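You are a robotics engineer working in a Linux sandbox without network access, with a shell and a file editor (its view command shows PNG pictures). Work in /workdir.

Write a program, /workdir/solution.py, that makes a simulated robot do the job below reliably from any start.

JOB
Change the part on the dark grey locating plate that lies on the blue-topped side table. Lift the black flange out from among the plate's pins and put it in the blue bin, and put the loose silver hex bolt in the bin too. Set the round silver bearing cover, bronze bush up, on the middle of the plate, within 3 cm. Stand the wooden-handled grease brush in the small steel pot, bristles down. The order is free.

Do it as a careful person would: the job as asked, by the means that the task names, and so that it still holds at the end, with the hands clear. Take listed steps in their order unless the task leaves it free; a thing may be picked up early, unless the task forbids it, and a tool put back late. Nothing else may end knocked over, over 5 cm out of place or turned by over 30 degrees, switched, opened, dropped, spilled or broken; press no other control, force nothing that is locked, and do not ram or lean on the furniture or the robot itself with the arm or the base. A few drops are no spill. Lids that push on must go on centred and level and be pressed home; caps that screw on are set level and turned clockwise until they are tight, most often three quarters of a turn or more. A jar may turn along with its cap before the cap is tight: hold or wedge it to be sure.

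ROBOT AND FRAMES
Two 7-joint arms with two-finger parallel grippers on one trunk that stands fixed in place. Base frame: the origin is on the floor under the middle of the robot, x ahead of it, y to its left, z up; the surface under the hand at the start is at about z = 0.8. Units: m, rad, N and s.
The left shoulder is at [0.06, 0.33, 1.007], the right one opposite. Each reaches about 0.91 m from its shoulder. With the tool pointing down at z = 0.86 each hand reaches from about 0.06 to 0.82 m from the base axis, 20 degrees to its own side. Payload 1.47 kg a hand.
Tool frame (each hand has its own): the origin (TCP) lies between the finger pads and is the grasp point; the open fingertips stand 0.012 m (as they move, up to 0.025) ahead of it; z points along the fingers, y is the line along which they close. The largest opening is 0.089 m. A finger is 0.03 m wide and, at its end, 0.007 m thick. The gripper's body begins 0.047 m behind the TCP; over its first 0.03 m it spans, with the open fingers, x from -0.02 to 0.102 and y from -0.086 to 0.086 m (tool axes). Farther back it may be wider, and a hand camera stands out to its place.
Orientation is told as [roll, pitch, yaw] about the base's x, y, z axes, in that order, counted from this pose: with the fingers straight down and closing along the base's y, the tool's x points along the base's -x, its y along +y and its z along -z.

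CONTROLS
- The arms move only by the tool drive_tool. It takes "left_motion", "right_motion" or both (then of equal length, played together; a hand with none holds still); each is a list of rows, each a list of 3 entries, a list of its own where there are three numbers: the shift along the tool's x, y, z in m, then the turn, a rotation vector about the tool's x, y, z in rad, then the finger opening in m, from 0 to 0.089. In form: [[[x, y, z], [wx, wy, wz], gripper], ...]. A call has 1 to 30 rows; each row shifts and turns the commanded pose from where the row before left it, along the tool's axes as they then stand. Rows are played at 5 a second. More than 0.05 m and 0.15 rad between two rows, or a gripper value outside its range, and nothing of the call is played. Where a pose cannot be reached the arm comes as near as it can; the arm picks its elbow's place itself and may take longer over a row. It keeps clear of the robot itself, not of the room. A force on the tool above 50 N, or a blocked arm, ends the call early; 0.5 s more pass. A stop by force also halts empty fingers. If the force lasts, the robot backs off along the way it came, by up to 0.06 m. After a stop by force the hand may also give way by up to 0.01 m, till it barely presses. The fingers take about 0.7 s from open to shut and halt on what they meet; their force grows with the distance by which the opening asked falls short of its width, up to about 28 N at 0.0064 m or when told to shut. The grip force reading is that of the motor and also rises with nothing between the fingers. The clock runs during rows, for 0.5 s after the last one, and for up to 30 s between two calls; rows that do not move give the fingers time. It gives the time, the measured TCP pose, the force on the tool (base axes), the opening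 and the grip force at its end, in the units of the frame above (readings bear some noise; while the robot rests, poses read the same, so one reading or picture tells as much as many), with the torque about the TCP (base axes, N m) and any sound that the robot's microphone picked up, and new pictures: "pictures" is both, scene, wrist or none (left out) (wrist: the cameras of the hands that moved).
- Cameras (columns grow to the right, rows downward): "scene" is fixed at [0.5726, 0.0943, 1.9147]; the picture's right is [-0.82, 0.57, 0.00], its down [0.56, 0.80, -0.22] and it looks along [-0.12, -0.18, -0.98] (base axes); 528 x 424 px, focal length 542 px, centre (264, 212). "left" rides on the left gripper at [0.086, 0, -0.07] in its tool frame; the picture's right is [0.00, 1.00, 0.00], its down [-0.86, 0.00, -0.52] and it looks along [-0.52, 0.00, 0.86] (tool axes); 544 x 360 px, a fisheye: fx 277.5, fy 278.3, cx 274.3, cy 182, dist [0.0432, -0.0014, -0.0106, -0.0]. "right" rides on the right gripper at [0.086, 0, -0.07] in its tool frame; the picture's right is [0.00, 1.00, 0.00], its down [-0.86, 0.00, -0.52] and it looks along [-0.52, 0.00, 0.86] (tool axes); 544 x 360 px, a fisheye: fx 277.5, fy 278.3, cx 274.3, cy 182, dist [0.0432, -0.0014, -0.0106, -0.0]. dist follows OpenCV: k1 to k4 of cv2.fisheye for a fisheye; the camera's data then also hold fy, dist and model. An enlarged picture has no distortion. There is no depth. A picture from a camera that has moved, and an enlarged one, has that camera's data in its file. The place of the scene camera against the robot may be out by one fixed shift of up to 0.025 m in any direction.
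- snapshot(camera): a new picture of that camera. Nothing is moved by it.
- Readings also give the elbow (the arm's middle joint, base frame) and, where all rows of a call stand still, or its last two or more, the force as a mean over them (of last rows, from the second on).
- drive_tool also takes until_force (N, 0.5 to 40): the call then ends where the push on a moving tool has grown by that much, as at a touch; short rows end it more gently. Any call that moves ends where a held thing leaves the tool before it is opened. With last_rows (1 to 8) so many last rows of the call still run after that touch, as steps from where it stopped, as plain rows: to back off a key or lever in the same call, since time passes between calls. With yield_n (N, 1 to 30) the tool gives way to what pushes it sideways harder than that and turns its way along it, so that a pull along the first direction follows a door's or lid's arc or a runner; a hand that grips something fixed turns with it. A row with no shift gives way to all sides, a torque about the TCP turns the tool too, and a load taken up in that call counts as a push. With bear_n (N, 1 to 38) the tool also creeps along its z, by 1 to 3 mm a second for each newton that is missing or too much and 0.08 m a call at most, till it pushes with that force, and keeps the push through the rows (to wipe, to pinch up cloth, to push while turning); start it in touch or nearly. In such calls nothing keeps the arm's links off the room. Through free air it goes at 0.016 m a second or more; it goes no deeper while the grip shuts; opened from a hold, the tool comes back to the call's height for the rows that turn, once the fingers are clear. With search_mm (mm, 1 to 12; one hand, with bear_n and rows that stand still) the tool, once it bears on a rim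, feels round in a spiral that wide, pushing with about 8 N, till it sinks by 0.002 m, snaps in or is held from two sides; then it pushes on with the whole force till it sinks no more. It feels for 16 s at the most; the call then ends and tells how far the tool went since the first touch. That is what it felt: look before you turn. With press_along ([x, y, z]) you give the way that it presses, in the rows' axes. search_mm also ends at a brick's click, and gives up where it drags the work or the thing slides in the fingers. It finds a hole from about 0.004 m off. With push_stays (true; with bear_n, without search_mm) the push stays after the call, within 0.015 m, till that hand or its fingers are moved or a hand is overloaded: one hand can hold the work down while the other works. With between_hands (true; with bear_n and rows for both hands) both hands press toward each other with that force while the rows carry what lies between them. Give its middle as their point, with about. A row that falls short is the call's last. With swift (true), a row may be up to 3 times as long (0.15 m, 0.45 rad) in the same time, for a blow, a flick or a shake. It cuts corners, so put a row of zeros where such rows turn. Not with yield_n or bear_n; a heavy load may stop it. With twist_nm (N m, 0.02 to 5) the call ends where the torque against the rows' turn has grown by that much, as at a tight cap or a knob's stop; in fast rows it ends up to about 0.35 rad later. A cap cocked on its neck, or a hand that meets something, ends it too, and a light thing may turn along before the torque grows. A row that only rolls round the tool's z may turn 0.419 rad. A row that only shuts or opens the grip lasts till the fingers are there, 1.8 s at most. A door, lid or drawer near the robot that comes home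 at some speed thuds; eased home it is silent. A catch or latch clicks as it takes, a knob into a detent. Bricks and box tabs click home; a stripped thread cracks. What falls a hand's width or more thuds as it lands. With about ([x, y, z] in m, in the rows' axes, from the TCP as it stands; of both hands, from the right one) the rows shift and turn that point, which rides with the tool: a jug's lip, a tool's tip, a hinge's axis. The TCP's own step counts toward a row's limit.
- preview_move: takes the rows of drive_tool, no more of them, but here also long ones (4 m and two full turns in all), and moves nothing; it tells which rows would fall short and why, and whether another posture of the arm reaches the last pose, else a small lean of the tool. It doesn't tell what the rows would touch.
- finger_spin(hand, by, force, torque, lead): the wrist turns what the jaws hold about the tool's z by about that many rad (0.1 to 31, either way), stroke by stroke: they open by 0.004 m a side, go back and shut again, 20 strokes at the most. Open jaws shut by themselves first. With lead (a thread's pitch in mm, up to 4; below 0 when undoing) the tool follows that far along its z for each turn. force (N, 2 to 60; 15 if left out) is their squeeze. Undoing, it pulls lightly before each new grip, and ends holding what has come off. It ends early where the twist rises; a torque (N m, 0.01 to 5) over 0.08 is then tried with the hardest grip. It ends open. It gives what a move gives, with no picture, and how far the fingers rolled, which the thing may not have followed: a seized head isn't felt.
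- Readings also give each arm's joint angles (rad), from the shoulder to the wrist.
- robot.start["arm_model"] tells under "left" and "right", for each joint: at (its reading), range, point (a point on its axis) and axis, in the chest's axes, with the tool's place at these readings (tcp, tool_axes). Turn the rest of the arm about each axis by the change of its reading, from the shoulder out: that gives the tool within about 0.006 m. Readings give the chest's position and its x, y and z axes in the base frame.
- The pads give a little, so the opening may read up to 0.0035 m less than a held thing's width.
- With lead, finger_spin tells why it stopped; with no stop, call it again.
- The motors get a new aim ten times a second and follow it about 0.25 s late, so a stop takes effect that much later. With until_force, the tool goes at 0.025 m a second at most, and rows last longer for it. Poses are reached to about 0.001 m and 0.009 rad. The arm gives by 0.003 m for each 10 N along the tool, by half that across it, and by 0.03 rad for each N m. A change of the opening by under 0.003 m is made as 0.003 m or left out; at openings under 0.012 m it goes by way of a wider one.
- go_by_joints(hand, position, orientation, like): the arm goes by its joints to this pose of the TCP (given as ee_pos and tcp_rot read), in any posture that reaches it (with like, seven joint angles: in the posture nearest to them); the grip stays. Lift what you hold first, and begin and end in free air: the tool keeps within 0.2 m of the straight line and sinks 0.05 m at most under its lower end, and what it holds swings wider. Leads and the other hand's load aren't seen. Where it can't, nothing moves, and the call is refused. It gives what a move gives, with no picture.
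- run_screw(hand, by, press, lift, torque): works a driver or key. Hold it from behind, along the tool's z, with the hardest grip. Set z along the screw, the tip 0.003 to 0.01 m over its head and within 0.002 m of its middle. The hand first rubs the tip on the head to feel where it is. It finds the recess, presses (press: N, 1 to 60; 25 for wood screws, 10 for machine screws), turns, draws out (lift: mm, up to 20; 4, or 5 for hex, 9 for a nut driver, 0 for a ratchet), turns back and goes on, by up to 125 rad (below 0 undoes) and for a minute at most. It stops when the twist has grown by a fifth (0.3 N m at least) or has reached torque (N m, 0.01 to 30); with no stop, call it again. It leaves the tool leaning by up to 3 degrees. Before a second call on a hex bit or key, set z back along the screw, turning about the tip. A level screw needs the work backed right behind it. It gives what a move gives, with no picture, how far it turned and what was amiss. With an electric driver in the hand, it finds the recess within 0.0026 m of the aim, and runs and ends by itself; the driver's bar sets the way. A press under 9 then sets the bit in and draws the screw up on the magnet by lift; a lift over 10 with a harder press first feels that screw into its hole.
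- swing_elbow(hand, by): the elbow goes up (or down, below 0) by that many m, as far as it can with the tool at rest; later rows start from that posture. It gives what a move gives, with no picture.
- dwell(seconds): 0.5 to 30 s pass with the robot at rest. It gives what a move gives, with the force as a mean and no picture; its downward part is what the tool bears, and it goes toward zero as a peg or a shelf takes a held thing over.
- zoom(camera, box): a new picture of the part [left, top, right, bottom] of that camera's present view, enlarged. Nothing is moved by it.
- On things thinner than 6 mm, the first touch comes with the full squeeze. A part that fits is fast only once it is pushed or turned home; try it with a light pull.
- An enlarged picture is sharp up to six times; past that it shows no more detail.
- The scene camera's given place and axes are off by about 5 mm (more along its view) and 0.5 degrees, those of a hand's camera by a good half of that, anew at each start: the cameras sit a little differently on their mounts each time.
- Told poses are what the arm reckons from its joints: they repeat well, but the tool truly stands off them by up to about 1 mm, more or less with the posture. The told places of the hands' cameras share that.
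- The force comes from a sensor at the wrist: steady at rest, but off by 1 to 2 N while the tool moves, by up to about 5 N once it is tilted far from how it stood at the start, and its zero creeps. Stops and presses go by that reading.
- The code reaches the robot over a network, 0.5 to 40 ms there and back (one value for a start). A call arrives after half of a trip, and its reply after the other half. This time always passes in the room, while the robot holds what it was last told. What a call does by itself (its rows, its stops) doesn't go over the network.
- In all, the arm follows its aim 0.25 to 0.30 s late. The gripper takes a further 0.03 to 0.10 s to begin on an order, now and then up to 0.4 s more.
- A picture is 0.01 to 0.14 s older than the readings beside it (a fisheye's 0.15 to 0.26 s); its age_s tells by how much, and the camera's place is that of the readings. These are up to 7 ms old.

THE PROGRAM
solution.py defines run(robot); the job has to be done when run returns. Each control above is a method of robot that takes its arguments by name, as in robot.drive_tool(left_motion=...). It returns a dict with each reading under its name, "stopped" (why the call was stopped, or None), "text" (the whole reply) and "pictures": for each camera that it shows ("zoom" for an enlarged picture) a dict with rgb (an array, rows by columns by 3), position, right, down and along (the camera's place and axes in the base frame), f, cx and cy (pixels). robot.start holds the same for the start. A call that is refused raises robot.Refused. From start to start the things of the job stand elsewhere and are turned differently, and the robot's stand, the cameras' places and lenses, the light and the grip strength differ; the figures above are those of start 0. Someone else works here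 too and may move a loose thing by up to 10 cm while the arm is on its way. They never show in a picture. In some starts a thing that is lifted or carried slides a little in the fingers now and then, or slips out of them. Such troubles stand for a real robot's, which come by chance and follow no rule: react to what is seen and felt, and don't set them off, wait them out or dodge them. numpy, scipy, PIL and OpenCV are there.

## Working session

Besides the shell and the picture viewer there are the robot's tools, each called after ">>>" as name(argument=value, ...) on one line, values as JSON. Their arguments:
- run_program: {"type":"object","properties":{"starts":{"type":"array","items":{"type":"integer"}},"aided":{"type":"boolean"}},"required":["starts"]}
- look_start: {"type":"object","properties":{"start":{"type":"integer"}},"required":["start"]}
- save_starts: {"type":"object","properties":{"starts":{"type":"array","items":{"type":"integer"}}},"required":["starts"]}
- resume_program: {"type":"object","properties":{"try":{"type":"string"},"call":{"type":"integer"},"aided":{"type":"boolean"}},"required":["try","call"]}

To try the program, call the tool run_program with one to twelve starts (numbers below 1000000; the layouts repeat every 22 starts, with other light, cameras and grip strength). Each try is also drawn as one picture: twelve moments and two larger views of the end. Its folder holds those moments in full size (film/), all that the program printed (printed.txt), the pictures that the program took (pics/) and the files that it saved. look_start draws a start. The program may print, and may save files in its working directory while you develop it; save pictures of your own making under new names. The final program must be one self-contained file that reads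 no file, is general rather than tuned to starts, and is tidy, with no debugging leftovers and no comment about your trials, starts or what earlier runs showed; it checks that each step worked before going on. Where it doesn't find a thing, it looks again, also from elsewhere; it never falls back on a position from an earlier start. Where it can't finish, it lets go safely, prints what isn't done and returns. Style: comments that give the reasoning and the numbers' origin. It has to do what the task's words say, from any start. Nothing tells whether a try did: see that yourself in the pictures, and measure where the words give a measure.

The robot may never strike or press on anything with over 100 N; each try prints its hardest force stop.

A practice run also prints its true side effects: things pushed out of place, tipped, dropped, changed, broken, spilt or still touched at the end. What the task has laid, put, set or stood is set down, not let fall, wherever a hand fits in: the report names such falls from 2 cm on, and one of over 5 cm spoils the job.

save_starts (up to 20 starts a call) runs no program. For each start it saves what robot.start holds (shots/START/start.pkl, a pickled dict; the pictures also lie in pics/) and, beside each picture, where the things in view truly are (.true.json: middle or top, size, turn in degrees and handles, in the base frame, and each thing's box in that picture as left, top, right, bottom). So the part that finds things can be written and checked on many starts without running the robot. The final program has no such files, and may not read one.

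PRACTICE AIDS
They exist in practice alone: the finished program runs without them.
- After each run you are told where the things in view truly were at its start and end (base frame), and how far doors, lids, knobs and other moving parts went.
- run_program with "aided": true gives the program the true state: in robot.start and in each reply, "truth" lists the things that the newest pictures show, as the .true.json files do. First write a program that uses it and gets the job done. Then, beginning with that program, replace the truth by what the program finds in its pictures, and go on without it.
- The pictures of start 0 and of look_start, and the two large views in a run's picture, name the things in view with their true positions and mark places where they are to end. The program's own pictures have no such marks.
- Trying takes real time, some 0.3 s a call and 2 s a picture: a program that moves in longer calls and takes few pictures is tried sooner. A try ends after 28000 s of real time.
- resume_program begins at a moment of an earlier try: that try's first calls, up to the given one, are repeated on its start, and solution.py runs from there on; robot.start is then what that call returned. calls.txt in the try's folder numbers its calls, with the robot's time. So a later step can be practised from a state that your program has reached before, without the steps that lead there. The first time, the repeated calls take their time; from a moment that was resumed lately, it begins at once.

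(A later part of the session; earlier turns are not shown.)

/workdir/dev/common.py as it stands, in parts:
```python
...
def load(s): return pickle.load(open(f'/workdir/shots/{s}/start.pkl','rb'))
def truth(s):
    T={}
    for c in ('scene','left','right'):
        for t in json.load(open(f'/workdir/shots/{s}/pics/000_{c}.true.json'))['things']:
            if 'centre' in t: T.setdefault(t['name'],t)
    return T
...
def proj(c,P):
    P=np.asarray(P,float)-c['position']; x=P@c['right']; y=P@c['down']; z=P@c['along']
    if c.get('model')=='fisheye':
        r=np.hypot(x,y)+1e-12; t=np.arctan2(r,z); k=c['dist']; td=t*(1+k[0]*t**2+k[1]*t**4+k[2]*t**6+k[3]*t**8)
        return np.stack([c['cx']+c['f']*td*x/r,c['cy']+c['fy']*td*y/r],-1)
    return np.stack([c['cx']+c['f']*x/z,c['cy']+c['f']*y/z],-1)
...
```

```bash
cd /workdir/runs; for s in 0 2 3 5 7 8 11 14 16 20; do echo == $s; grep -E 'MOVED|SETBACK|left the tool' 006_start$s/log.txt | sed 's/stopped in row//; s/; the comm.*//' | cut -c1-170; done; cat 006*/log.txt | grep preview | sed 's/hand would fall short: row//' | cut -c1-150 | head -12
```

```text
== 0
  # 58 104.6 held bolt [0.018 0.061 0.163] 95 [0.3263, -0.0067, 0.9705] 0.0 [-0.2, 0.2, -0.1]  8 (right hand): the held thing left the tool
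SETBACK bolt  8 (right hand): the held thing left the tool
SETBACK bolt no plan
SETBACK bolt no plan
SETBACK bolt no plan
  # 78 135.3 held cover [-0.04   0.     0.106] 0 [0.4942, -0.1499, 0.9288] 0.0 [-0.6, -0.3, 0.2]  5 (right hand): the held thing left the tool
SETBACK cover  5 (right hand): the held thing left the tool
SETBACK brush no plan
SETBACK brush no plan
SETBACK brush no plan
== 2
  # 39 64.3 held flange [-0.052 -0.013  0.162] 0 [0.463, 0.1266, 1.0001] 0.0 [0.4, -0.4, -0.4]  17 (right hand): the held thing left the tool
  # 39 64.3 MOVED bin [0.481, 0.119, 0.862] 98.0 -> [0.423, 0.225, 0.862] 90.0 0 [0.463, 0.1266, 1.0001] [0.1946, 0.6312, 1.1075]
SETBACK flange  17 (right hand): the held thing left the tool
  # 55 93.5 held flange [-0.153  0.011  0.148] 0 [0.4182, 0.2091, 1.0005] 0.0 [0.5, -0.4, -0.2]  6 (right hand): the held thing left the tool
SETBACK flange  6 (right hand): the held thing left the tool
  # 70 122.1 held flange [-0.048 -0.003  0.146] 0 [0.4333, 0.0835, 0.985] 0.0 [0.4, -0.2, -0.6]  7 (right hand): the held thing left the tool
SETBACK flange  7 (right hand): the held thing left the tool
  # 84 148.1 held bolt [-0.012 -0.039  0.166] 94 [0.3873, -0.057, 0.9732] 0.0 [-0.7, -0.1, 0.6]  8 (left hand): the held thing left the tool
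SETBACK bolt  8 (left hand): the held thing left the tool
  # 114 201.9 MOVED cover [0.574, -0.046, 0.815] 179.0 -> [0.562, -0.003, 0.815] -179.0 0 [0.5743, -0.0468, 0.8976] [0.1956, 0.6319, 1.1071]
  # 117 203.9 MOVED cover [0.556, 0.017, 0.815] -179.0 -> [0.546, 0.049, 0.815] -178.0 0 [0.5597, 0.0025, 0.9731] [0.1955, 0.6319, 1.1071]
== 3
  # 16 26.9 held flange [-0.07  -0.     0.091] 0 [0.7865, -0.0499, 0.9619] 0.0 [-0.2, -0.2, 0.0]  6 (right hand): the held thing left the tool
SETBACK flange  6 (right hand): the held thing left the tool
  # 51 90.7 held flange [-0.024  0.001  0.113] 0 [0.577, 0.0664, 0.9469] 0.0 [0.2, 0.7, 0.1]  5 (left hand): the held thing left the tool
SETBACK flange  5 (left hand): the held thing left the tool
== 5
  # 58 107.3 held bolt [-0.037 -0.003  0.091] 95 [0.4919, 0.0057, 0.904] 0.0 [-0.1, 0.3, 0.3]  5 (right hand): the held thing left the tool
SETBACK bolt  5 (right hand): the held thing left the tool
== 7
== 8
  # 32 57.8 MOVED flange [0.473, 0.036, 0.832] -64.0 -> [0.536, 0.061, 0.833] -66.0 0 [0.194, -0.6308, 1.1079] [0.4778, 0.0321, 0.9142]
  # 87 142.3 held cover [-0.062  0.003  0.089] 0 [0.5714, -0.2112, 0.9232] 0.0 [-0.1, -0.9, -1.7]  5 (right hand): the held thing left the tool
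SETBACK cover  5 (right hand): the held thing left the tool
== 11
  # 11 19.8 MOVED flange [0.78, -0.05, 0.846] -90.0 -> [0.739, -0.132, 0.846] -89.0 0 [0.7861, -0.0493, 0.9272] [0.1942, 0.6311, 1.107]
  # 23 32.5 held flange [-0.042  0.011  0.149] 0 [0.7424, -0.1236, 1.0007] 0.0 [-0.4, 0.1, 0.0]  1 (right hand): the held thing left the tool
SETBACK flange  1 (right hand): the held thing left the tool
  # 122 208.7 held bolt [-0.035  0.02   0.137] 95 [0.4752, -0.055, 0.9435] 0.0 [-0.4, -0.1, -0.5]  6 (left hand): the held thing left the tool
SETBACK bolt  6 (left hand): the held thing left the tool
== 14
  # 37 67.9 held bolt [-0.011  0.     0.106] 95 [0.338, -0.0576, 0.9132] 0.0 [-0.3, -0.1, 0.1]  5 (left hand): the held thing left the tool
SETBACK bolt  5 (left hand): the held thing left the tool
== 16
== 20
  # 11 19.8 MOVED flange [0.78, -0.05, 0.846] -90.0 -> [0.762, -0.087, 0.846] -92.0 0 [0.7853, -0.0492, 0.9273] [0.1948, 0.631, 1.1059]
   preview left  8, 9 (row 8: the arm would meet the other arm; short by 0.108 m and 0.0 rad; another posture of th [  0. -40.]
   preview left  8, 11, 12, 13, 14 (row 8: the arm would meet the other arm; short by 0.036 m and 0.0 rad; another  [-130.  -50.]
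   preview left  8, 9, 12, 13, 14, 15 (row 8: the arm would meet the other arm; short by 0.096 m and 0.0 rad; anoth [-120.  -40.]
   preview left  8, 9 (row 8: the arm would meet the other arm; short by 0.108 m and 0.0 rad; another posture of th [ 50. -40.]
   preview left  8, 9 (row 8: the arm would meet the other arm; short by 0.096 m and 0.0 rad; another posture of th [-130.  -40.]
   preview left  8 (row 8: the arm would meet the other arm; short by 0.036 m and 0.0 rad; another posture of the a [-140.  -50.]
   preview left  7, 8, 9, 10, 11, 12 (row 7: the arm would meet the other arm; short by 0.069 m and 0.052 rad; anot [ 90. -50.]
   preview left  7, 8, 9, 10 (row 7: the arm would meet the other arm; short by 0.047 m and 0.017 rad; another post [ 80. -60.]
   preview left  7, 8, 9, 10 (row 7: the arm would meet the other arm; short by 0.019 m and 0.0 rad; another postur [ 80. -70.]
   preview left  7, 8, 9, 10, 11, 12, 13, 14, 15, 16 (row 7: the arm would meet the other arm; short by 0.074 m and [-180.  -40.]
   preview left  7, 8, 9 (row 7: the arm would meet the other arm; short by 0.007 m and 0.0 rad; another posture of [ 80. -70.]
   preview left  7, 9, 10, 11, 12, 13, 14, 15, 16 (row 7: the arm would meet the other arm; short by 0.066 m and 0. [ 90. -40.]
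```

```bash
cd /workdir/runs; f(){ sed 's/stopped in row//; s/; the comm.*//; s/ hand): the//; s/on the tool changed.*//' | cut -c1-150; }; grep -E 'bolt' 006_start16/log.txt | f | tail -9; echo; grep flange 006_start2/log.txt | f | tail -18; echo;  grep -E 'bolt' 006_start11/log.txt | grep -v held| f ; cat 006*/log.txt | grep -v preview | grep 'set down' | awk '{print $3}' | sort | uniq -c;  cat 006*/log.txt | grep 'set down' | tr -d '[]' | awk '$6>0.003{print $3,$6,$9}' | tr '\n' ';'; for s in 0 2 3 5 7 8 11 14 16 20; do echo -n " $s:"; grep -c preview 006_start$s/log.txt | tr '\n' ' '; done;  cat 006*/log.txt | grep preview | grep -v 'other arm' | sed 's/hand would fall short: row//' | cut -c1-150 | head -12
```

```text
plan bolt False right 0.02 0.006 [50. 15. 60. 15.] [0.423 0.239 0.834]
  # 77 138.6 held bolt [-0.017 -0.001  0.02 ] 91 [0.5636, 0.0491, 0.8329] 0.0166 [0.8, -0.8, 4.2] 
  # 78 139.5 held bolt [-0.018 -0.001  0.02 ] 91 [0.5635, 0.0492, 0.8329] 0.0166 [0.7, -0.6, 4.2] 
  # 79 141.6 held bolt [-0.016 -0.001  0.02 ] 91 [0.5614, 0.049, 0.9764] 0.0166 [0.4, -0.1, -0.6] 
  # 81 143.3 held bolt [-0.017 -0.001  0.021] 91 [0.5088, 0.1437, 0.9813] 0.0166 [0.1, 0.1, -0.5] 
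  # 84 144.1 held bolt [-0.017 -0.001  0.02 ] 91 [0.5069, 0.1442, 0.9807] 0.0166 [0.3, -0.1, -0.3] 
  # 85 145.0 held bolt [-0.017 -0.001  0.02 ] 91 [0.5058, 0.1458, 0.9776] 0.0166 [0.2, -0.1, -0.4] 
set down bolt [ 0.0796 -0.0922  0.1398] [ 0.2 -0.1 -0.4]
  # 87 146.1 held bolt [0.074 0.002 0.197] 95 [0.5058, 0.1458, 0.9776] 0.0255 [0.2, -0.2, -0.1] 

SETBACK flange  17 (right held thing left the tool
  # 40 65.9 held flange [-0.052 -0.012  0.162] 0 [0.463, 0.1265, 1.0001] 0.0 [0.1, -0.4, -0.1] 
{'name': 'dark drive flange', 'centre': [0.456, 0.096, 0.832], 'size': [0.112, 0.11, 0.065], 'yaw': 56.0, 'tilt': 0, 'foot_top_z': [0.8, 0.865]}
plan flange False right 0.014 0.01 [90.  8. 90.  8.] [0.405 0.234 0.857]
  # 51 87.7 held flange [-0.008 -0.001  0.02 ] 0 [0.4566, 0.1014, 0.853] 0.0477 [0.6, -0.3, -0.2] 
  # 52 88.7 held flange [-0.008 -0.001  0.02 ] 0 [0.4566, 0.1013, 0.8531] 0.0477 [0.2, -0.8, -0.2] 
  # 53 91.6 held flange [-0.011 -0.     0.038] 3 [0.4561, 0.1026, 0.9982] 0.0464 [0.1, -1.4, -12.0] 
  # 55 93.5 held flange [-0.153  0.011  0.148] 0 [0.4182, 0.2091, 1.0005] 0.0 [0.5, -0.4, -0.2]  6 (right held thing left the tool
SETBACK flange  6 (right held thing left the tool
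  # 56 95.0 held flange [-0.153  0.011  0.148] 0 [0.4183, 0.209, 1.0005] 0.0 [0.4, -0.3, 0.0] 
{'name': 'dark drive flange', 'centre': [0.429, 0.079, 0.832], 'size': [0.112, 0.11, 0.065], 'yaw': 49.0, 'tilt': 0, 'foot_top_z': [0.8, 0.865]}
plan flange False right 0.014 0.008 [ 50.  14. 130.  14.] [0.382 0.234 0.857]
  # 68 119.4 held flange [-0.012  0.     0.019] 0 [0.4331, 0.0842, 0.8535] 0.0481 [0.6, -0.1, 0.1] 
  # 69 120.3 held flange [-0.012  0.     0.019] 0 [0.433, 0.0842, 0.8534] 0.0481 [0.6, -0.1, -0.2] 
  # 70 122.1 held flange [-0.048 -0.003  0.146] 0 [0.4333, 0.0835, 0.985] 0.0 [0.4, -0.2, -0.6]  7 (right held thing left the tool
SETBACK flange  7 (right held thing left the tool
  # 71 123.6 held flange [-0.048 -0.002  0.145] 0 [0.4331, 0.0836, 0.9847] 0.0 [0.6, -0.3, -0.4] 
{'name': 'dark drive flange', 'centre': [0.424, 0.077, 0.832], 'size': [0.112, 0.11, 0.065], 'yaw': 37.0, 'tilt': 0, 'foot_top_z': [0.8, 0.865]}

plan bolt True left 0.02 0.02 [360.   0. -40.   0.] [ 0.444 -0.028  0.828]
set down bolt [ 0.0001  0.0002 -0.002 ] [-0.5  0.   0.6]
plan bolt True left 0.02 0.02 [325.   0. -40.   0.] [ 0.474 -0.058  0.828]
set down bolt [-0.0008 -0.0001 -0.0018] [ 0.  -0.2  0. ]
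plan bolt True left 0.02 0.02 [324.   0. -40.   0.] [ 0.474 -0.058  0.828]
set down bolt [ 0.0003 -0.0001 -0.0022] [-0.5 -0.4  0.1]
plan bolt True left 0.02 0.02 [325.   0. -40.   0.] [ 0.474 -0.058  0.828]
{'name': 'hex bolt', 'centre': [0.434, -0.052, 0.807], 'size': [0.019, 0.016, 0.048], 'yaw': 71.0, 'tilt': 95, 'foot_top_z': [0.793, 0.821]}
     14 bolt
     10 brush
     10 cover
     15 flange
bolt 0.1398 -0.4;flange 0.0904 -13.4;flange 0.0048 -9.3;flange 0.0073 -11.6;flange 0.0057 -11.1; 0:6  2:1  3:0  5:0  7:4  8:0  11:6  14:4  16:0  20:0 
```

```bash
cd /workdir/runs; python3 - <<'E'
import re,glob,pickle
for s in (0,2,3,5,7,8,11,14,16,20):
    L=open(f'006_start{s}/log.txt').read().split('\n'); out=[]; cur=None
    f=open(f'006_start{s}/pics.pkl','rb'); gf=0
    try:
        while True:
            d=pickle.load(f); gf=max(gf,d['readings']['right_grip_force'])
    except Exception as e: pass
    for l in L:
        if l.startswith('plan'): cur=[l.split()[1]]; out.append(cur)
        m=re.search(r'held (\w+) \[(.*?)\] (\d+) \[.*?\] ([\d.]+)',l)
        if m:
            v=[round(float(x)*1000) for x in m.group(2).split()]; t=f'{v[0]},{v[2]}' if float(m.group(4))>0 else 'X'
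            if cur[-1]!=t and not (t!='X' and len(cur)>1 and cur[-1]!='X' and max(abs(int(a)-int(b)) for a,b in zip(t.split(','),cur[-1].split(',')))<2): cur.append(t)
    print(s,gf,' | '.join(' '.join(c) for c in out if len(c)>1))
E
ls -la 006_start16 | head -20; grep -B4 -A3 'set down flange.*0.0904' 006*/log.txt | cut -c1-200; sed -n 78,88p 006_start16/calls.txt
```

```text
0 27.6 flange -15,16 | flange -10,20 | bolt -1,18 X | cover -8,21 X | cover -8,21 | brush 12,36 11,38 14,36
2 21.4 flange -16,14 -27,26 -63,93 | flange -9,20 -12,41 X | flange -8,20 -11,38 X | flange -12,19 X | bolt -13,19 X | bolt -12,19 | cover -7,21 | brush 29,40 32,38
3 28.0 flange -15,13 X | flange -17,15 -20,19 | flange -9,20 X | flange -9,21 | bolt -12,20 | cover -14,19 | brush 23,47 21,47
5 28.5 flange -11,18 -13,19 | bolt 9,20 | bolt -18,20 X | bolt -17,20 -18,22 | cover -8,21 | brush 24,45 26,43
7 26.3 flange -11,18 -12,20 | bolt -17,20 | cover -8,21 | brush 35,33 37,32
8 28.6 flange -16,14 -18,15 -27,16 | flange -9,20 -9,25 | bolt -12,20 -14,20 | cover -13,19 X | cover -13,18 | brush 23,45 26,44
11 24.3 flange -11,19 -12,21 X | flange -12,20 -10,18 | bolt -12,20 | bolt -13,20 | bolt -13,20 | bolt -13,20 X | cover -13,18 -16,20 | brush 21,28 23,26
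14 28.2 flange -11,19 | bolt -12,19 X | bolt 13,19 | cover -8,21 | brush 35,34
16 28.2 flange -17,13 | flange -9,20 | bolt 4,21 | bolt -17,20 74,197 | cover -14,19 | brush 23,44 21,44 24,42
20 21.3 flange -15,17 -16,19 | flange -9,20 | bolt 8,20 | bolt 13,20 | cover -13,18 | brush 23,45 25,44
total 35828
drwxr-xr-x  4 agent agent     4096 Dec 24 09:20 .
drwxr-xr-x 17 agent agent     4096 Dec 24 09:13 ..
-rw-r--r--  1 agent agent     2854 Jan  1  1970 calls.txt
drwxr-xr-x  2 agent agent     4096 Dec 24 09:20 film
-rw-r--r--  1 agent agent  1205038 Jan  1  1970 film.png
-rw-r--r--  1 agent agent     5533 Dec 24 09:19 log.txt
drwxr-xr-x  2 agent agent     4096 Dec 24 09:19 pics
-rw-r--r--  1 agent agent 35412236 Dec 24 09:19 pics.pkl
-rw-r--r--  1 agent agent        0 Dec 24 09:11 printed.txt
-rw-r--r--  1 agent agent    29789 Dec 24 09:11 solution.py
006_start2/log.txt-  # 16 28.1 held flange [-0.016 -0.     0.015] 1 [0.7855, -0.0996, 0.9963] 0.0468 [-0.4, -0.4, -12.8] 
006_start2/log.txt-  # 18 31.8 held flange [-0.016  0.     0.014] 1 [0.5746, -0.2085, 1.0014] 0.0468 [0.6, 0.0, -12.7] 
006_start2/log.txt-  # 21 32.6 held flange [-0.016  0.     0.014] 1 [0.5741, -0.2117, 0.9999] 0.0468 [0.2, -0.4, -12.5] 
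006_start2/log.txt-  # 22 35.7 held flange [-0.027  0.     0.026] 11 [0.5728, -0.2117, 0.9447] 0.046 [-0.3, -0.9, -13.4] stopped in row 8 (right hand): the force on the tool changed by as much as was 
006_start2/log.txt:set down flange [-0.001  -0.0009  0.0904] [ -0.3  -0.9 -13.4]
006_start2/log.txt-  # 24 37.7 held flange [-0.063  0.     0.093] 0 [0.5725, -0.2112, 0.9443] 0.0548 [0.4, -0.6, -0.4] 
006_start2/log.txt-plan flange False right 0.02 0.008 [ 0.  8. 50.  8.] [0.458 0.12  0.857]
006_start2/log.txt-  # 35 55.9 held flange [-0.009 -0.001  0.02 ] 0 [0.5785, -0.2126, 0.8529] 0.0481 [-0.5, -0.2, 0.0] 
78 139.5 s drive_tool
79 141.6 s drive_tool
80 141.6 s snapshot
81 143.3 s drive_tool
82 143.3 s snapshot
83 143.3 s snapshot
84 144.1 s drive_tool
85 145.0 s drive_tool
86 145.0 s snapshot
87 146.1 s drive_tool
88 146.8 s drive_tool
```

```bash
cd /workdir/dev; cat >> common.py <<'E'
def recs(run):
    f=open(f'/workdir/runs/{run}/pics.pkl','rb'); out=[]
    try:
        while True: out.append(pickle.load(f))
    except Exception: pass
    return out
E
python3 - <<'E'
from common import *
import glob,os
for run in sorted(glob.glob('../runs/006*')):
    R=recs(os.path.basename(run)); seen=set()
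    for d in R:
        r=d['readings']
        for k in r:
            if not any(k.endswith(e) for e in ('_ee_pos','_tcp_rot','force','_moment','_width','angles','elbow','z of','time_s','stopped','position','axes')) and (k,str(r[k])) not in seen:
                seen.add((k,str(r[k]))); print(run[-7:],d['n'],k,str(r[k])[:150],r['right_joint angles'],r['left_joint angles'])
    if run.endswith('16'):
        for d in R:
            if 76<d['n']<87: print(d['n'],d['readings']['right_joint angles'],d['readings']['right_tcp_rot'],d['readings']['stopped'])
    print(run[-7:],'park joints',R[0]['readings']['right_joint angles'],R[-1]['readings']['right_joint angles'],R[-1]['readings']['left_joint angles'])
E
```

```text
_start0 23 stopped in row 18 (right hand) the force on the tool changed by as much as was asked; the commanded pose now lies on the row's line, as far along as the tool got [1.276, -0.012, -0.574, 2.56, 0.81, 0.206, -1.117] [-0.222, -0.661, -0.62, 2.08, -0.363, 1.621, -0.757]
_start0 44 stopped in row 17 (right hand) the force on the tool changed by as much as was asked; the commanded pose now lies on the row's line, as far along as the tool got [0.93, 0.421, -0.063, 1.847, 0.005, 0.74, 0.175] [-0.222, -0.661, -0.62, 2.08, -0.363, 1.621, -0.759]
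_start0 99 stopped in row 16 (right hand) the force on the tool changed by as much as was asked; the commanded pose now lies on the row's line, as far along as the tool got [0.494, 0.78, -0.129, 1.37, 0.113, 0.651, -0.007] [-0.223, -0.66, -0.62, 2.08, -0.363, 1.621, -0.759]
_start0 126 stopped in row 18 (left hand) the force on the tool changed by as much as was asked; the commanded pose now lies on the row's line, as far along as the tool got [-0.332, -0.614, -0.564, 2.093, -0.307, 1.588, -0.815] [0.609, 0.778, 0.735, 1.398, -1.173, 1.78, -0.798]
_start0 park joints [-0.051, -0.747, -0.698, 2.072, -0.452, 1.674, -0.654] [-0.332, -0.614, -0.564, 2.093, -0.307, 1.588, -0.815] [-0.909, -0.506, -0.176, 2.107, -0.087, 1.534, -1.058]
start11 44 stopped in row 17 (right hand) the force on the tool changed by as much as was asked; the commanded pose now lies on the row's line, as far along as the tool got [1.009, 0.675, -0.18, 1.475, 0.319, 0.81, -0.716] [-0.426, -0.59, -0.506, 2.091, -0.269, 1.578, -0.859]
start11 66 stopped in row 18 (left hand) the force on the tool changed by as much as was asked; the commanded pose now lies on the row's line, as far along as the tool got [-0.077, -0.717, -0.691, 2.072, -0.433, 1.656, -0.675] [0.325, 0.403, 0.454, 1.988, -0.239, 0.805, 0.218]
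start11 143 stopped in row 16 (right hand) the force on the tool changed by as much as was asked; the commanded pose now lies on the row's line, as far along as the tool got [0.785, 1.054, -0.819, 1.211, 1.386, 0.876, -1.257] [-0.581, -0.545, -0.403, 2.094, -0.204, 1.557, -0.93]
start11 park joints [-0.063, -0.731, -0.695, 2.066, -0.442, 1.67, -0.668] [1.225, 0.604, -2.615, 2.094, 0.291, 1.587, -1.459] [-0.581, -0.546, -0.403, 2.094, -0.204, 1.557, -0.93]
start14 23 stopped in row 17 (right hand) the force on the tool changed by as much as was asked; the commanded pose now lies on the row's line, as far along as the tool got [1.012, 0.468, -0.082, 1.792, 0.316, 0.737, -1.023] [-0.197, -0.67, -0.632, 2.077, -0.374, 1.63, -0.745]
start14 58 stopped in row 17 (left hand) the force on the tool changed by as much as was asked; the commanded pose now lies on the row's line, as far along as the tool got [-0.086, -0.707, -0.682, 2.068, -0.426, 1.656, -0.682] [0.293, 0.168, 0.185, 2.269, -0.049, 0.707, -0.539]
start14 79 stopped in row 16 (right hand) the force on the tool changed by as much as was asked; the commanded pose now lies on the row's line, as far along as the tool got [0.375, 0.709, -0.058, 1.487, 0.07, 0.602, -0.054] [-0.412, -0.585, -0.513, 2.086, -0.274, 1.585, -0.853]
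start14 park joints [-0.101, -0.719, -0.677, 2.075, -0.426, 1.653, -0.682] [-0.401, -0.592, -0.517, 2.089, -0.281, 1.583, -0.846] [-0.834, -0.504, -0.227, 2.089, -0.106, 1.541, -1.03]
start16 23 stopped in row 18 (right hand) the force on the tool changed by as much as was asked; the commanded pose now lies on the row's line, as far along as the tool got [0.902, 0.435, -0.199, 2.061, 0.754, 0.087, -0.681] [-0.192, -0.675, -0.635, 2.084, -0.379, 1.627, -0.737]
start16 44 stopped in row 17 (right hand) the force on the tool changed by as much as was asked; the commanded pose now lies on the row's line, as far along as the tool got [1.532, 0.476, -0.628, 1.873, 0.311, 0.77, 0.241] [-0.192, -0.675, -0.635, 2.084, -0.379, 1.627, -0.737]
start16 65 stopped in row 18 (left hand) the force on the tool changed by as much as was asked; the commanded pose now lies on the row's line, as far along as the tool got [0.339, -1.016, -0.787, 2.039, -0.682, 1.866, -0.384] [0.588, 0.658, -0.063, 1.491, 0.005, 1.199, -0.164]
start16 82 right hand out of reach, approached as far as the arm can row 5 (row 5: joint 1 at its end (1 is at the shoulder); short by 0.006 m and 0.0 rad) [3.06, -1.068, -1.585, 1.443, -1.194, 1.386, 0.508] [-0.26, -0.635, -0.595, 2.075, -0.342, 1.611, -0.777]
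start16 86 right hand out of reach, approached as far as the arm can row 2 (row 2: joint 1 at its end (1 is at the shoulder); short by 0.007 m and 0.0 rad) [3.061, -1.094, -1.56, 1.452, -1.229, 1.403, 0.522] [-0.26, -0.635, -0.595, 2.075, -0.342, 1.609, -0.777]
start16 89 right hand out of reach, approached as far as the arm can row 1 (row 1: joint 1 at its end (1 is at the shoulder); short by 0.005 m and 0.0 rad) [3.061, -1.094, -1.562, 1.452, -1.227, 1.401, 0.522] [-0.26, -0.635, -0.595, 2.075, -0.342, 1.609, -0.777]
start16 91 right hand out of reach, approached as far as the arm can row 1 (row 1: joint 1 at its end (1 is at the shoulder); short by 0.006 m and 0.0 rad) [3.063, -1.084, -1.557, 1.44, -1.218, 1.414, 0.524] [-0.26, -0.635, -0.595, 2.075, -0.342, 1.609, -0.777]
start16 107 stopped in row 16 (right hand) the force on the tool changed by as much as was asked; the commanded pose now lies on the row's line, as far along as the tool got [2.745, -1.524, -1.627, 1.201, -1.454, 0.923, -0.094] [-0.26, -0.635, -0.595, 2.075, -0.342, 1.609, -0.777]
start16 128 stopped in row 17 (left hand) the force on the tool changed by as much as was asked; the commanded pose now lies on the row's line, as far along as the tool got [0.721, -1.332, -0.7, 1.981, -0.883, 2.199, -0.093] [0.051, 0.681, 0.588, 1.478, 0.473, 1.386, 1.114]
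80 [2.89, -0.653, -1.979, 1.604, -0.656, 1.045, 0.15] [0.0, 0.257, -2.269] None
82 [3.06, -1.068, -1.585, 1.443, -1.194, 1.386, 0.508] [-0.005, 0.265, -2.273] None
83 [3.06, -1.068, -1.585, 1.443, -1.194, 1.386, 0.508] [-0.005, 0.265, -2.273] None
86 [3.061, -1.094, -1.56, 1.452, -1.229, 1.403, 0.522] [-0.002, 0.266, -2.269] None
start16 park joints [-0.019, -0.764, -0.709, 2.073, -0.469, 1.682, -0.634] [0.721, -1.33, -0.7, 1.981, -0.883, 2.199, -0.094] [-0.862, -0.511, -0.208, 2.103, -0.108, 1.543, -1.031]
_start2 23 stopped in row 8 (right hand) the force on the tool changed by as much as was asked; the commanded pose now lies on the row's line, as far along as the tool got [0.63, -0.01, -0.49, 2.274, 0.771, 0.559, -1.337] [-0.351, -0.611, -0.548, 2.086, -0.302, 1.593, -0.819]
_start2 105 stopped in row 17 (left hand) the force on the tool changed by as much as was asked; the commanded pose now lies on the row's line, as far along as the tool got [-0.431, -0.586, -0.499, 2.094, -0.265, 1.574, -0.86] [0.433, -0.051, -0.098, 2.541, -0.014, 0.648, -1.222]
_start2 134 stopped in row 16 (right hand) the force on the tool changed by as much as was asked; the commanded pose now lies on the row's line, as far along as the tool got [0.213, 0.899, 0.145, 1.162, -0.127, 0.745, 0.012] [-0.314, -0.621, -0.569, 2.086, -0.318, 1.595, -0.808]
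_start2 park joints [-0.052, -0.738, -0.696, 2.065, -0.452, 1.677, -0.653] [-0.613, -0.548, -0.377, 2.096, -0.197, 1.56, -0.934] [-0.73, -0.515, -0.297, 2.091, -0.15, 1.55, -0.986]
start20 28 stopped in row 18 (right hand) the force on the tool changed by as much as was asked; the commanded pose now lies on the row's line, as far along as the tool got [0.658, 0.106, -0.23, 2.314, 0.74, 0.74, -1.876] [-0.332, -0.62, -0.56, 2.091, -0.311, 1.593, -0.81]
start20 49 stopped in row 17 (right hand) the force on the tool changed by as much as was asked; the commanded pose now lies on the row's line, as far along as the tool got [0.559, 0.513, 0.276, 1.73, -0.178, 0.773, 0.035] [-0.332, -0.62, -0.56, 2.091, -0.311, 1.593, -0.81]
start20 70 stopped in row 18 (left hand) the force on the tool changed by as much as was asked; the commanded pose now lies on the row's line, as far along as the tool got [-0.449, -0.567, -0.48, 2.073, -0.253, 1.58, -0.873] [0.689, 0.665, 0.328, 1.532, -0.506, 1.339, -0.559]
start20 112 stopped in row 16 (right hand) the force on the tool changed by as much as was asked; the commanded pose now lies on the row's line, as far along as the tool got [0.232, 0.888, 0.138, 1.272, 0.435, 0.511, -0.913] [-0.456, -0.583, -0.478, 2.091, -0.264, 1.578, -0.867]
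start20 133 stopped in row 17 (left hand) the force on the tool changed by as much as was asked; the commanded pose now lies on the row's line, as far along as the tool got [-0.548, -0.553, -0.424, 2.096, -0.216, 1.564, -0.911] [0.353, 0.766, 0.944, 1.522, -1.375, 1.696, -0.934]
start20 park joints [-0.052, -0.744, -0.7, 2.072, -0.449, 1.672, -0.653] [-0.548, -0.553, -0.424, 2.096, -0.216, 1.564, -0.911] [-1.248, -0.499, 0.068, 2.103, 0.035, 1.532, -1.185]
_start3 37 stopped in row 17 (right hand) the force on the tool changed by as much as was asked; the commanded pose now lies on the row's line, as far along as the tool got [0.529, 0.668, -0.033, 1.501, 0.726, 1.002, -1.834] [0.021, -0.78, -0.726, 2.065, -0.49, 1.7, -0.611]
_start3 72 stopped in row 17 (left hand) the force on the tool changed by as much as was asked; the commanded pose now lies on the row's line, as far along as the tool got [-0.349, -0.62, -0.552, 2.1, -0.305, 1.585, -0.819] [0.881, -0.101, -0.518, 2.513, 0.091, 0.627, -0.932]
_start3 114 stopped in row 16 (right hand) the force on the tool changed by as much as was asked; the commanded pose now lies on the row's line, as far along as the tool got [0.239, 0.887, 0.124, 1.271, 0.475, 0.513, -0.942] [0.047, -0.798, -0.735, 2.061, -0.504, 1.712, -0.592]
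_start3 park joints [-0.059, -0.742, -0.691, 2.075, -0.449, 1.667, -0.656] [-0.508, -0.564, -0.452, 2.101, -0.232, 1.555, -0.902] [-0.454, -0.586, -0.489, 2.105, -0.255, 1.562, -0.871]
_start5 23 stopped in row 17 (right hand) the force on the tool changed by as much as was asked; the commanded pose now lies on the row's line, as far along as the tool got [1.576, 0.515, -0.653, 1.841, 0.113, 0.785, 1.1] [-0.431, -0.583, -0.499, 2.087, -0.267, 1.581, -0.866]
_start5 44 stopped in row 18 (left hand) the force on the tool changed by as much as was asked; the commanded pose now lies on the row's line, as far along as the tool got [0.389, -1.056, -0.789, 2.032, -0.712, 1.904, -0.354] [0.428, 0.681, 0.15, 1.48, 0.199, 1.318, 0.656]
_start5 100 stopped in row 16 (right hand) the force on the tool changed by as much as was asked; the commanded pose now lies on the row's line, as far along as the tool got [2.733, -1.124, -1.965, 1.407, -1.237, 0.988, 0.565] [-0.426, -0.581, -0.501, 2.089, -0.269, 1.576, -0.853]
_start5 122 stopped in row 17 (left hand) the force on the tool changed by as much as was asked; the commanded pose now lies on the row's line, as far along as the tool got [0.553, -1.197, -0.763, 2.012, -0.806, 2.04, -0.222] [-0.033, 0.693, 0.726, 1.58, 0.546, 0.901, 1.424]
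_start5 park joints [-0.059, -0.737, -0.698, 2.073, -0.447, 1.667, -0.661] [0.552, -1.197, -0.763, 2.012, -0.806, 2.04, -0.222] [-1.002, -0.487, -0.108, 2.093, -0.045, 1.534, -1.094]
_start7 23 stopped in row 17 (right hand) the force on the tool changed by as much as was asked; the commanded pose now lies on the row's line, as far along as the tool got [1.422, 0.761, -0.649, 1.489, 0.344, 0.84, 0.574] [-0.244, -0.648, -0.606, 2.08, -0.353, 1.616, -0.764]
_start7 66 stopped in row 16 (right hand) the force on the tool changed by as much as was asked; the commanded pose now lies on the row's line, as far along as the tool got [0.419, 0.712, -0.113, 1.487, 0.127, 0.599, -0.094] [-0.244, -0.648, -0.606, 2.08, -0.353, 1.616, -0.764]
_start7 92 stopped in row 17 (left hand) the force on the tool changed by as much as was asked; the commanded pose now lies on the row's line, as far along as the tool got [-0.346, -0.602, -0.552, 2.082, -0.298, 1.588, -0.824] [0.864, 0.829, 0.574, 1.391, -1.389, 1.906, -0.827]
_start7 park joints [-0.003, -0.77, -0.717, 2.068, -0.476, 1.691, -0.625] [-0.346, -0.602, -0.552, 2.082, -0.298, 1.588, -0.824] [-0.661, -0.538, -0.351, 2.101, -0.175, 1.548, -0.96]
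_start8 23 stopped in row 18 (right hand) the force on the tool changed by as much as was asked; the commanded pose now lies on the row's line, as far along as the tool got [1.075, 0.269, -0.251, 2.314, 0.658, -0.028, -0.51] [-0.056, -0.74, -0.696, 2.07, -0.447, 1.67, -0.66]
_start8 52 stopped in row 17 (left hand) the force on the tool changed by as much as was asked; the commanded pose now lies on the row's line, as far along as the tool got [0.354, -1.028, -0.782, 2.032, -0.689, 1.888, -0.374] [0.595, -0.099, -0.307, 2.52, 0.002, 0.576, -0.243]
_start8 108 stopped in row 16 (right hand) the force on the tool changed by as much as was asked; the commanded pose now lies on the row's line, as far along as the tool got [2.876, -1.145, -2.201, 1.253, -0.752, 0.583, -0.269] [-0.049, -0.749, -0.7, 2.077, -0.454, 1.67, -0.642]
_start8 park joints [-0.014, -0.764, -0.716, 2.072, -0.471, 1.684, -0.63] [0.173, -0.899, -0.759, 2.065, -0.588, 1.773, -0.496] [-0.56, -0.562, -0.417, 2.098, -0.216, 1.566, -0.913]
```

```bash
cd /workdir/dev; python3 - <<'E'
from common import *
np.set_printoptions(precision=2,suppress=True,linewidth=200)
exec(open('../src/a_shapes.py').read())
S={}
for s in range(40):
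    d=load(s); T=truth(s); P=np.array(T['dark locating plate']['centre']); B=np.array(T['grease brush']['centre']); C=np.array(T['bearing cover']['centre']); N=np.array(T['parts bin']['centre'])
    for cam in ('right','left'):
        c=d['pictures'][cam]; im=cv2.GaussianBlur(c['rgb'].astype(float),(0,0),.7)+8
        pts={'table':B+[0,.035,-.011],'wood':B+[.01,0,.005],'wood2':B+[-.04,0,.004],'bristle':B+[.07,0,.005],'plate':P+[-.09,-.08,-.032],'pin':P+[-.08,.054,-.025],'disc':C+[-.033,.0,-.007],'bush':C+[-.0155,0,.022],'bin':N+[0,0,-.03]}
        for k,p in pts.items():
            if cam=='left' and k!='bin': continue
            u,v=proj(c,p).astype(int)
            if 0<=v<360 and 0<=u<544: r,g,b=im[v,u]; S.setdefault(k,[]).append([np.log(b/r),np.log(g/np.sqrt(r*b)),(r+g+b)/3/np.median(im)])
    c=d['pictures']['scene']; im=c['rgb'].astype(float)+8; r,g,b=np.median(im.reshape(-1,3),0); S.setdefault('scene med',[]).append([np.log(b/r),np.log(g/np.sqrt(r*b)),g/100])
    u,v=proj(c,P+[0,.25,-.046]).astype(int)
    if v<424: r,g,b=im[v,u]; S.setdefault('scene table',[]).append([np.log(b/r),np.log(g/np.sqrt(r*b)),g/100])
for k,v in S.items(): print(k,np.percentile(v,[2,15,50,85,98],axis=0).T.tolist().__repr__()[:0],*np.percentile(v,[2,15,50,85,98],axis=0).T)
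E
```

```text
table  [0.18 0.3  0.35 0.4  0.46] [-0.09 -0.07 -0.05 -0.04 -0.03] [0.69 0.8  0.85 0.91 0.93]
wood  [-0.55 -0.45 -0.35 -0.32 -0.26] [-0.04 -0.01  0.    0.02  0.03] [0.96 0.98 1.04 1.09 1.14]
wood2  [-0.56 -0.47 -0.38 -0.32 -0.29] [-0.08 -0.06 -0.03 -0.02  0.01] [0.76 0.81 0.86 0.93 1.02]
bristle  [-0.35 -0.27 -0.2  -0.15 -0.12] [0.01 0.02 0.03 0.04 0.05] [1.11 1.13 1.18 1.23 1.27]
plate  [-0.01  0.1   0.16  0.21  0.27] [-0.1  -0.09 -0.07 -0.05 -0.04] [0.81 0.84 0.9  0.95 1.01]
pin  [0.08 0.18 0.24 0.31 0.36] [-0.13 -0.12 -0.1  -0.08 -0.06] [0.29 0.34 0.39 0.43 0.47]
disc  [-0.03  0.08  0.14  0.18  0.23] [-0.08 -0.07 -0.05 -0.03 -0.02] [0.65 0.82 0.91 1.   1.04]
bush  [-0.61 -0.49 -0.32 -0.09  0.07] [-0.05 -0.03  0.04  0.08  0.11] [0.4  0.44 0.59 0.8  1.  ]
bin  [0.68 0.76 0.89 1.03 1.18] [-0.17 -0.14 -0.12 -0.09 -0.05] [0.48 0.62 0.69 0.75 0.83]
scene med  [-0.02  0.07  0.12  0.27  0.37] [-0.06 -0.05 -0.04 -0.03 -0.02] [1.21 1.33 1.52 1.7  1.89]
scene table  [0.24 0.3  0.35 0.4  0.46] [-0.07 -0.06 -0.04 -0.03 -0.02] [1.14 1.22 1.33 1.52 1.65]
```

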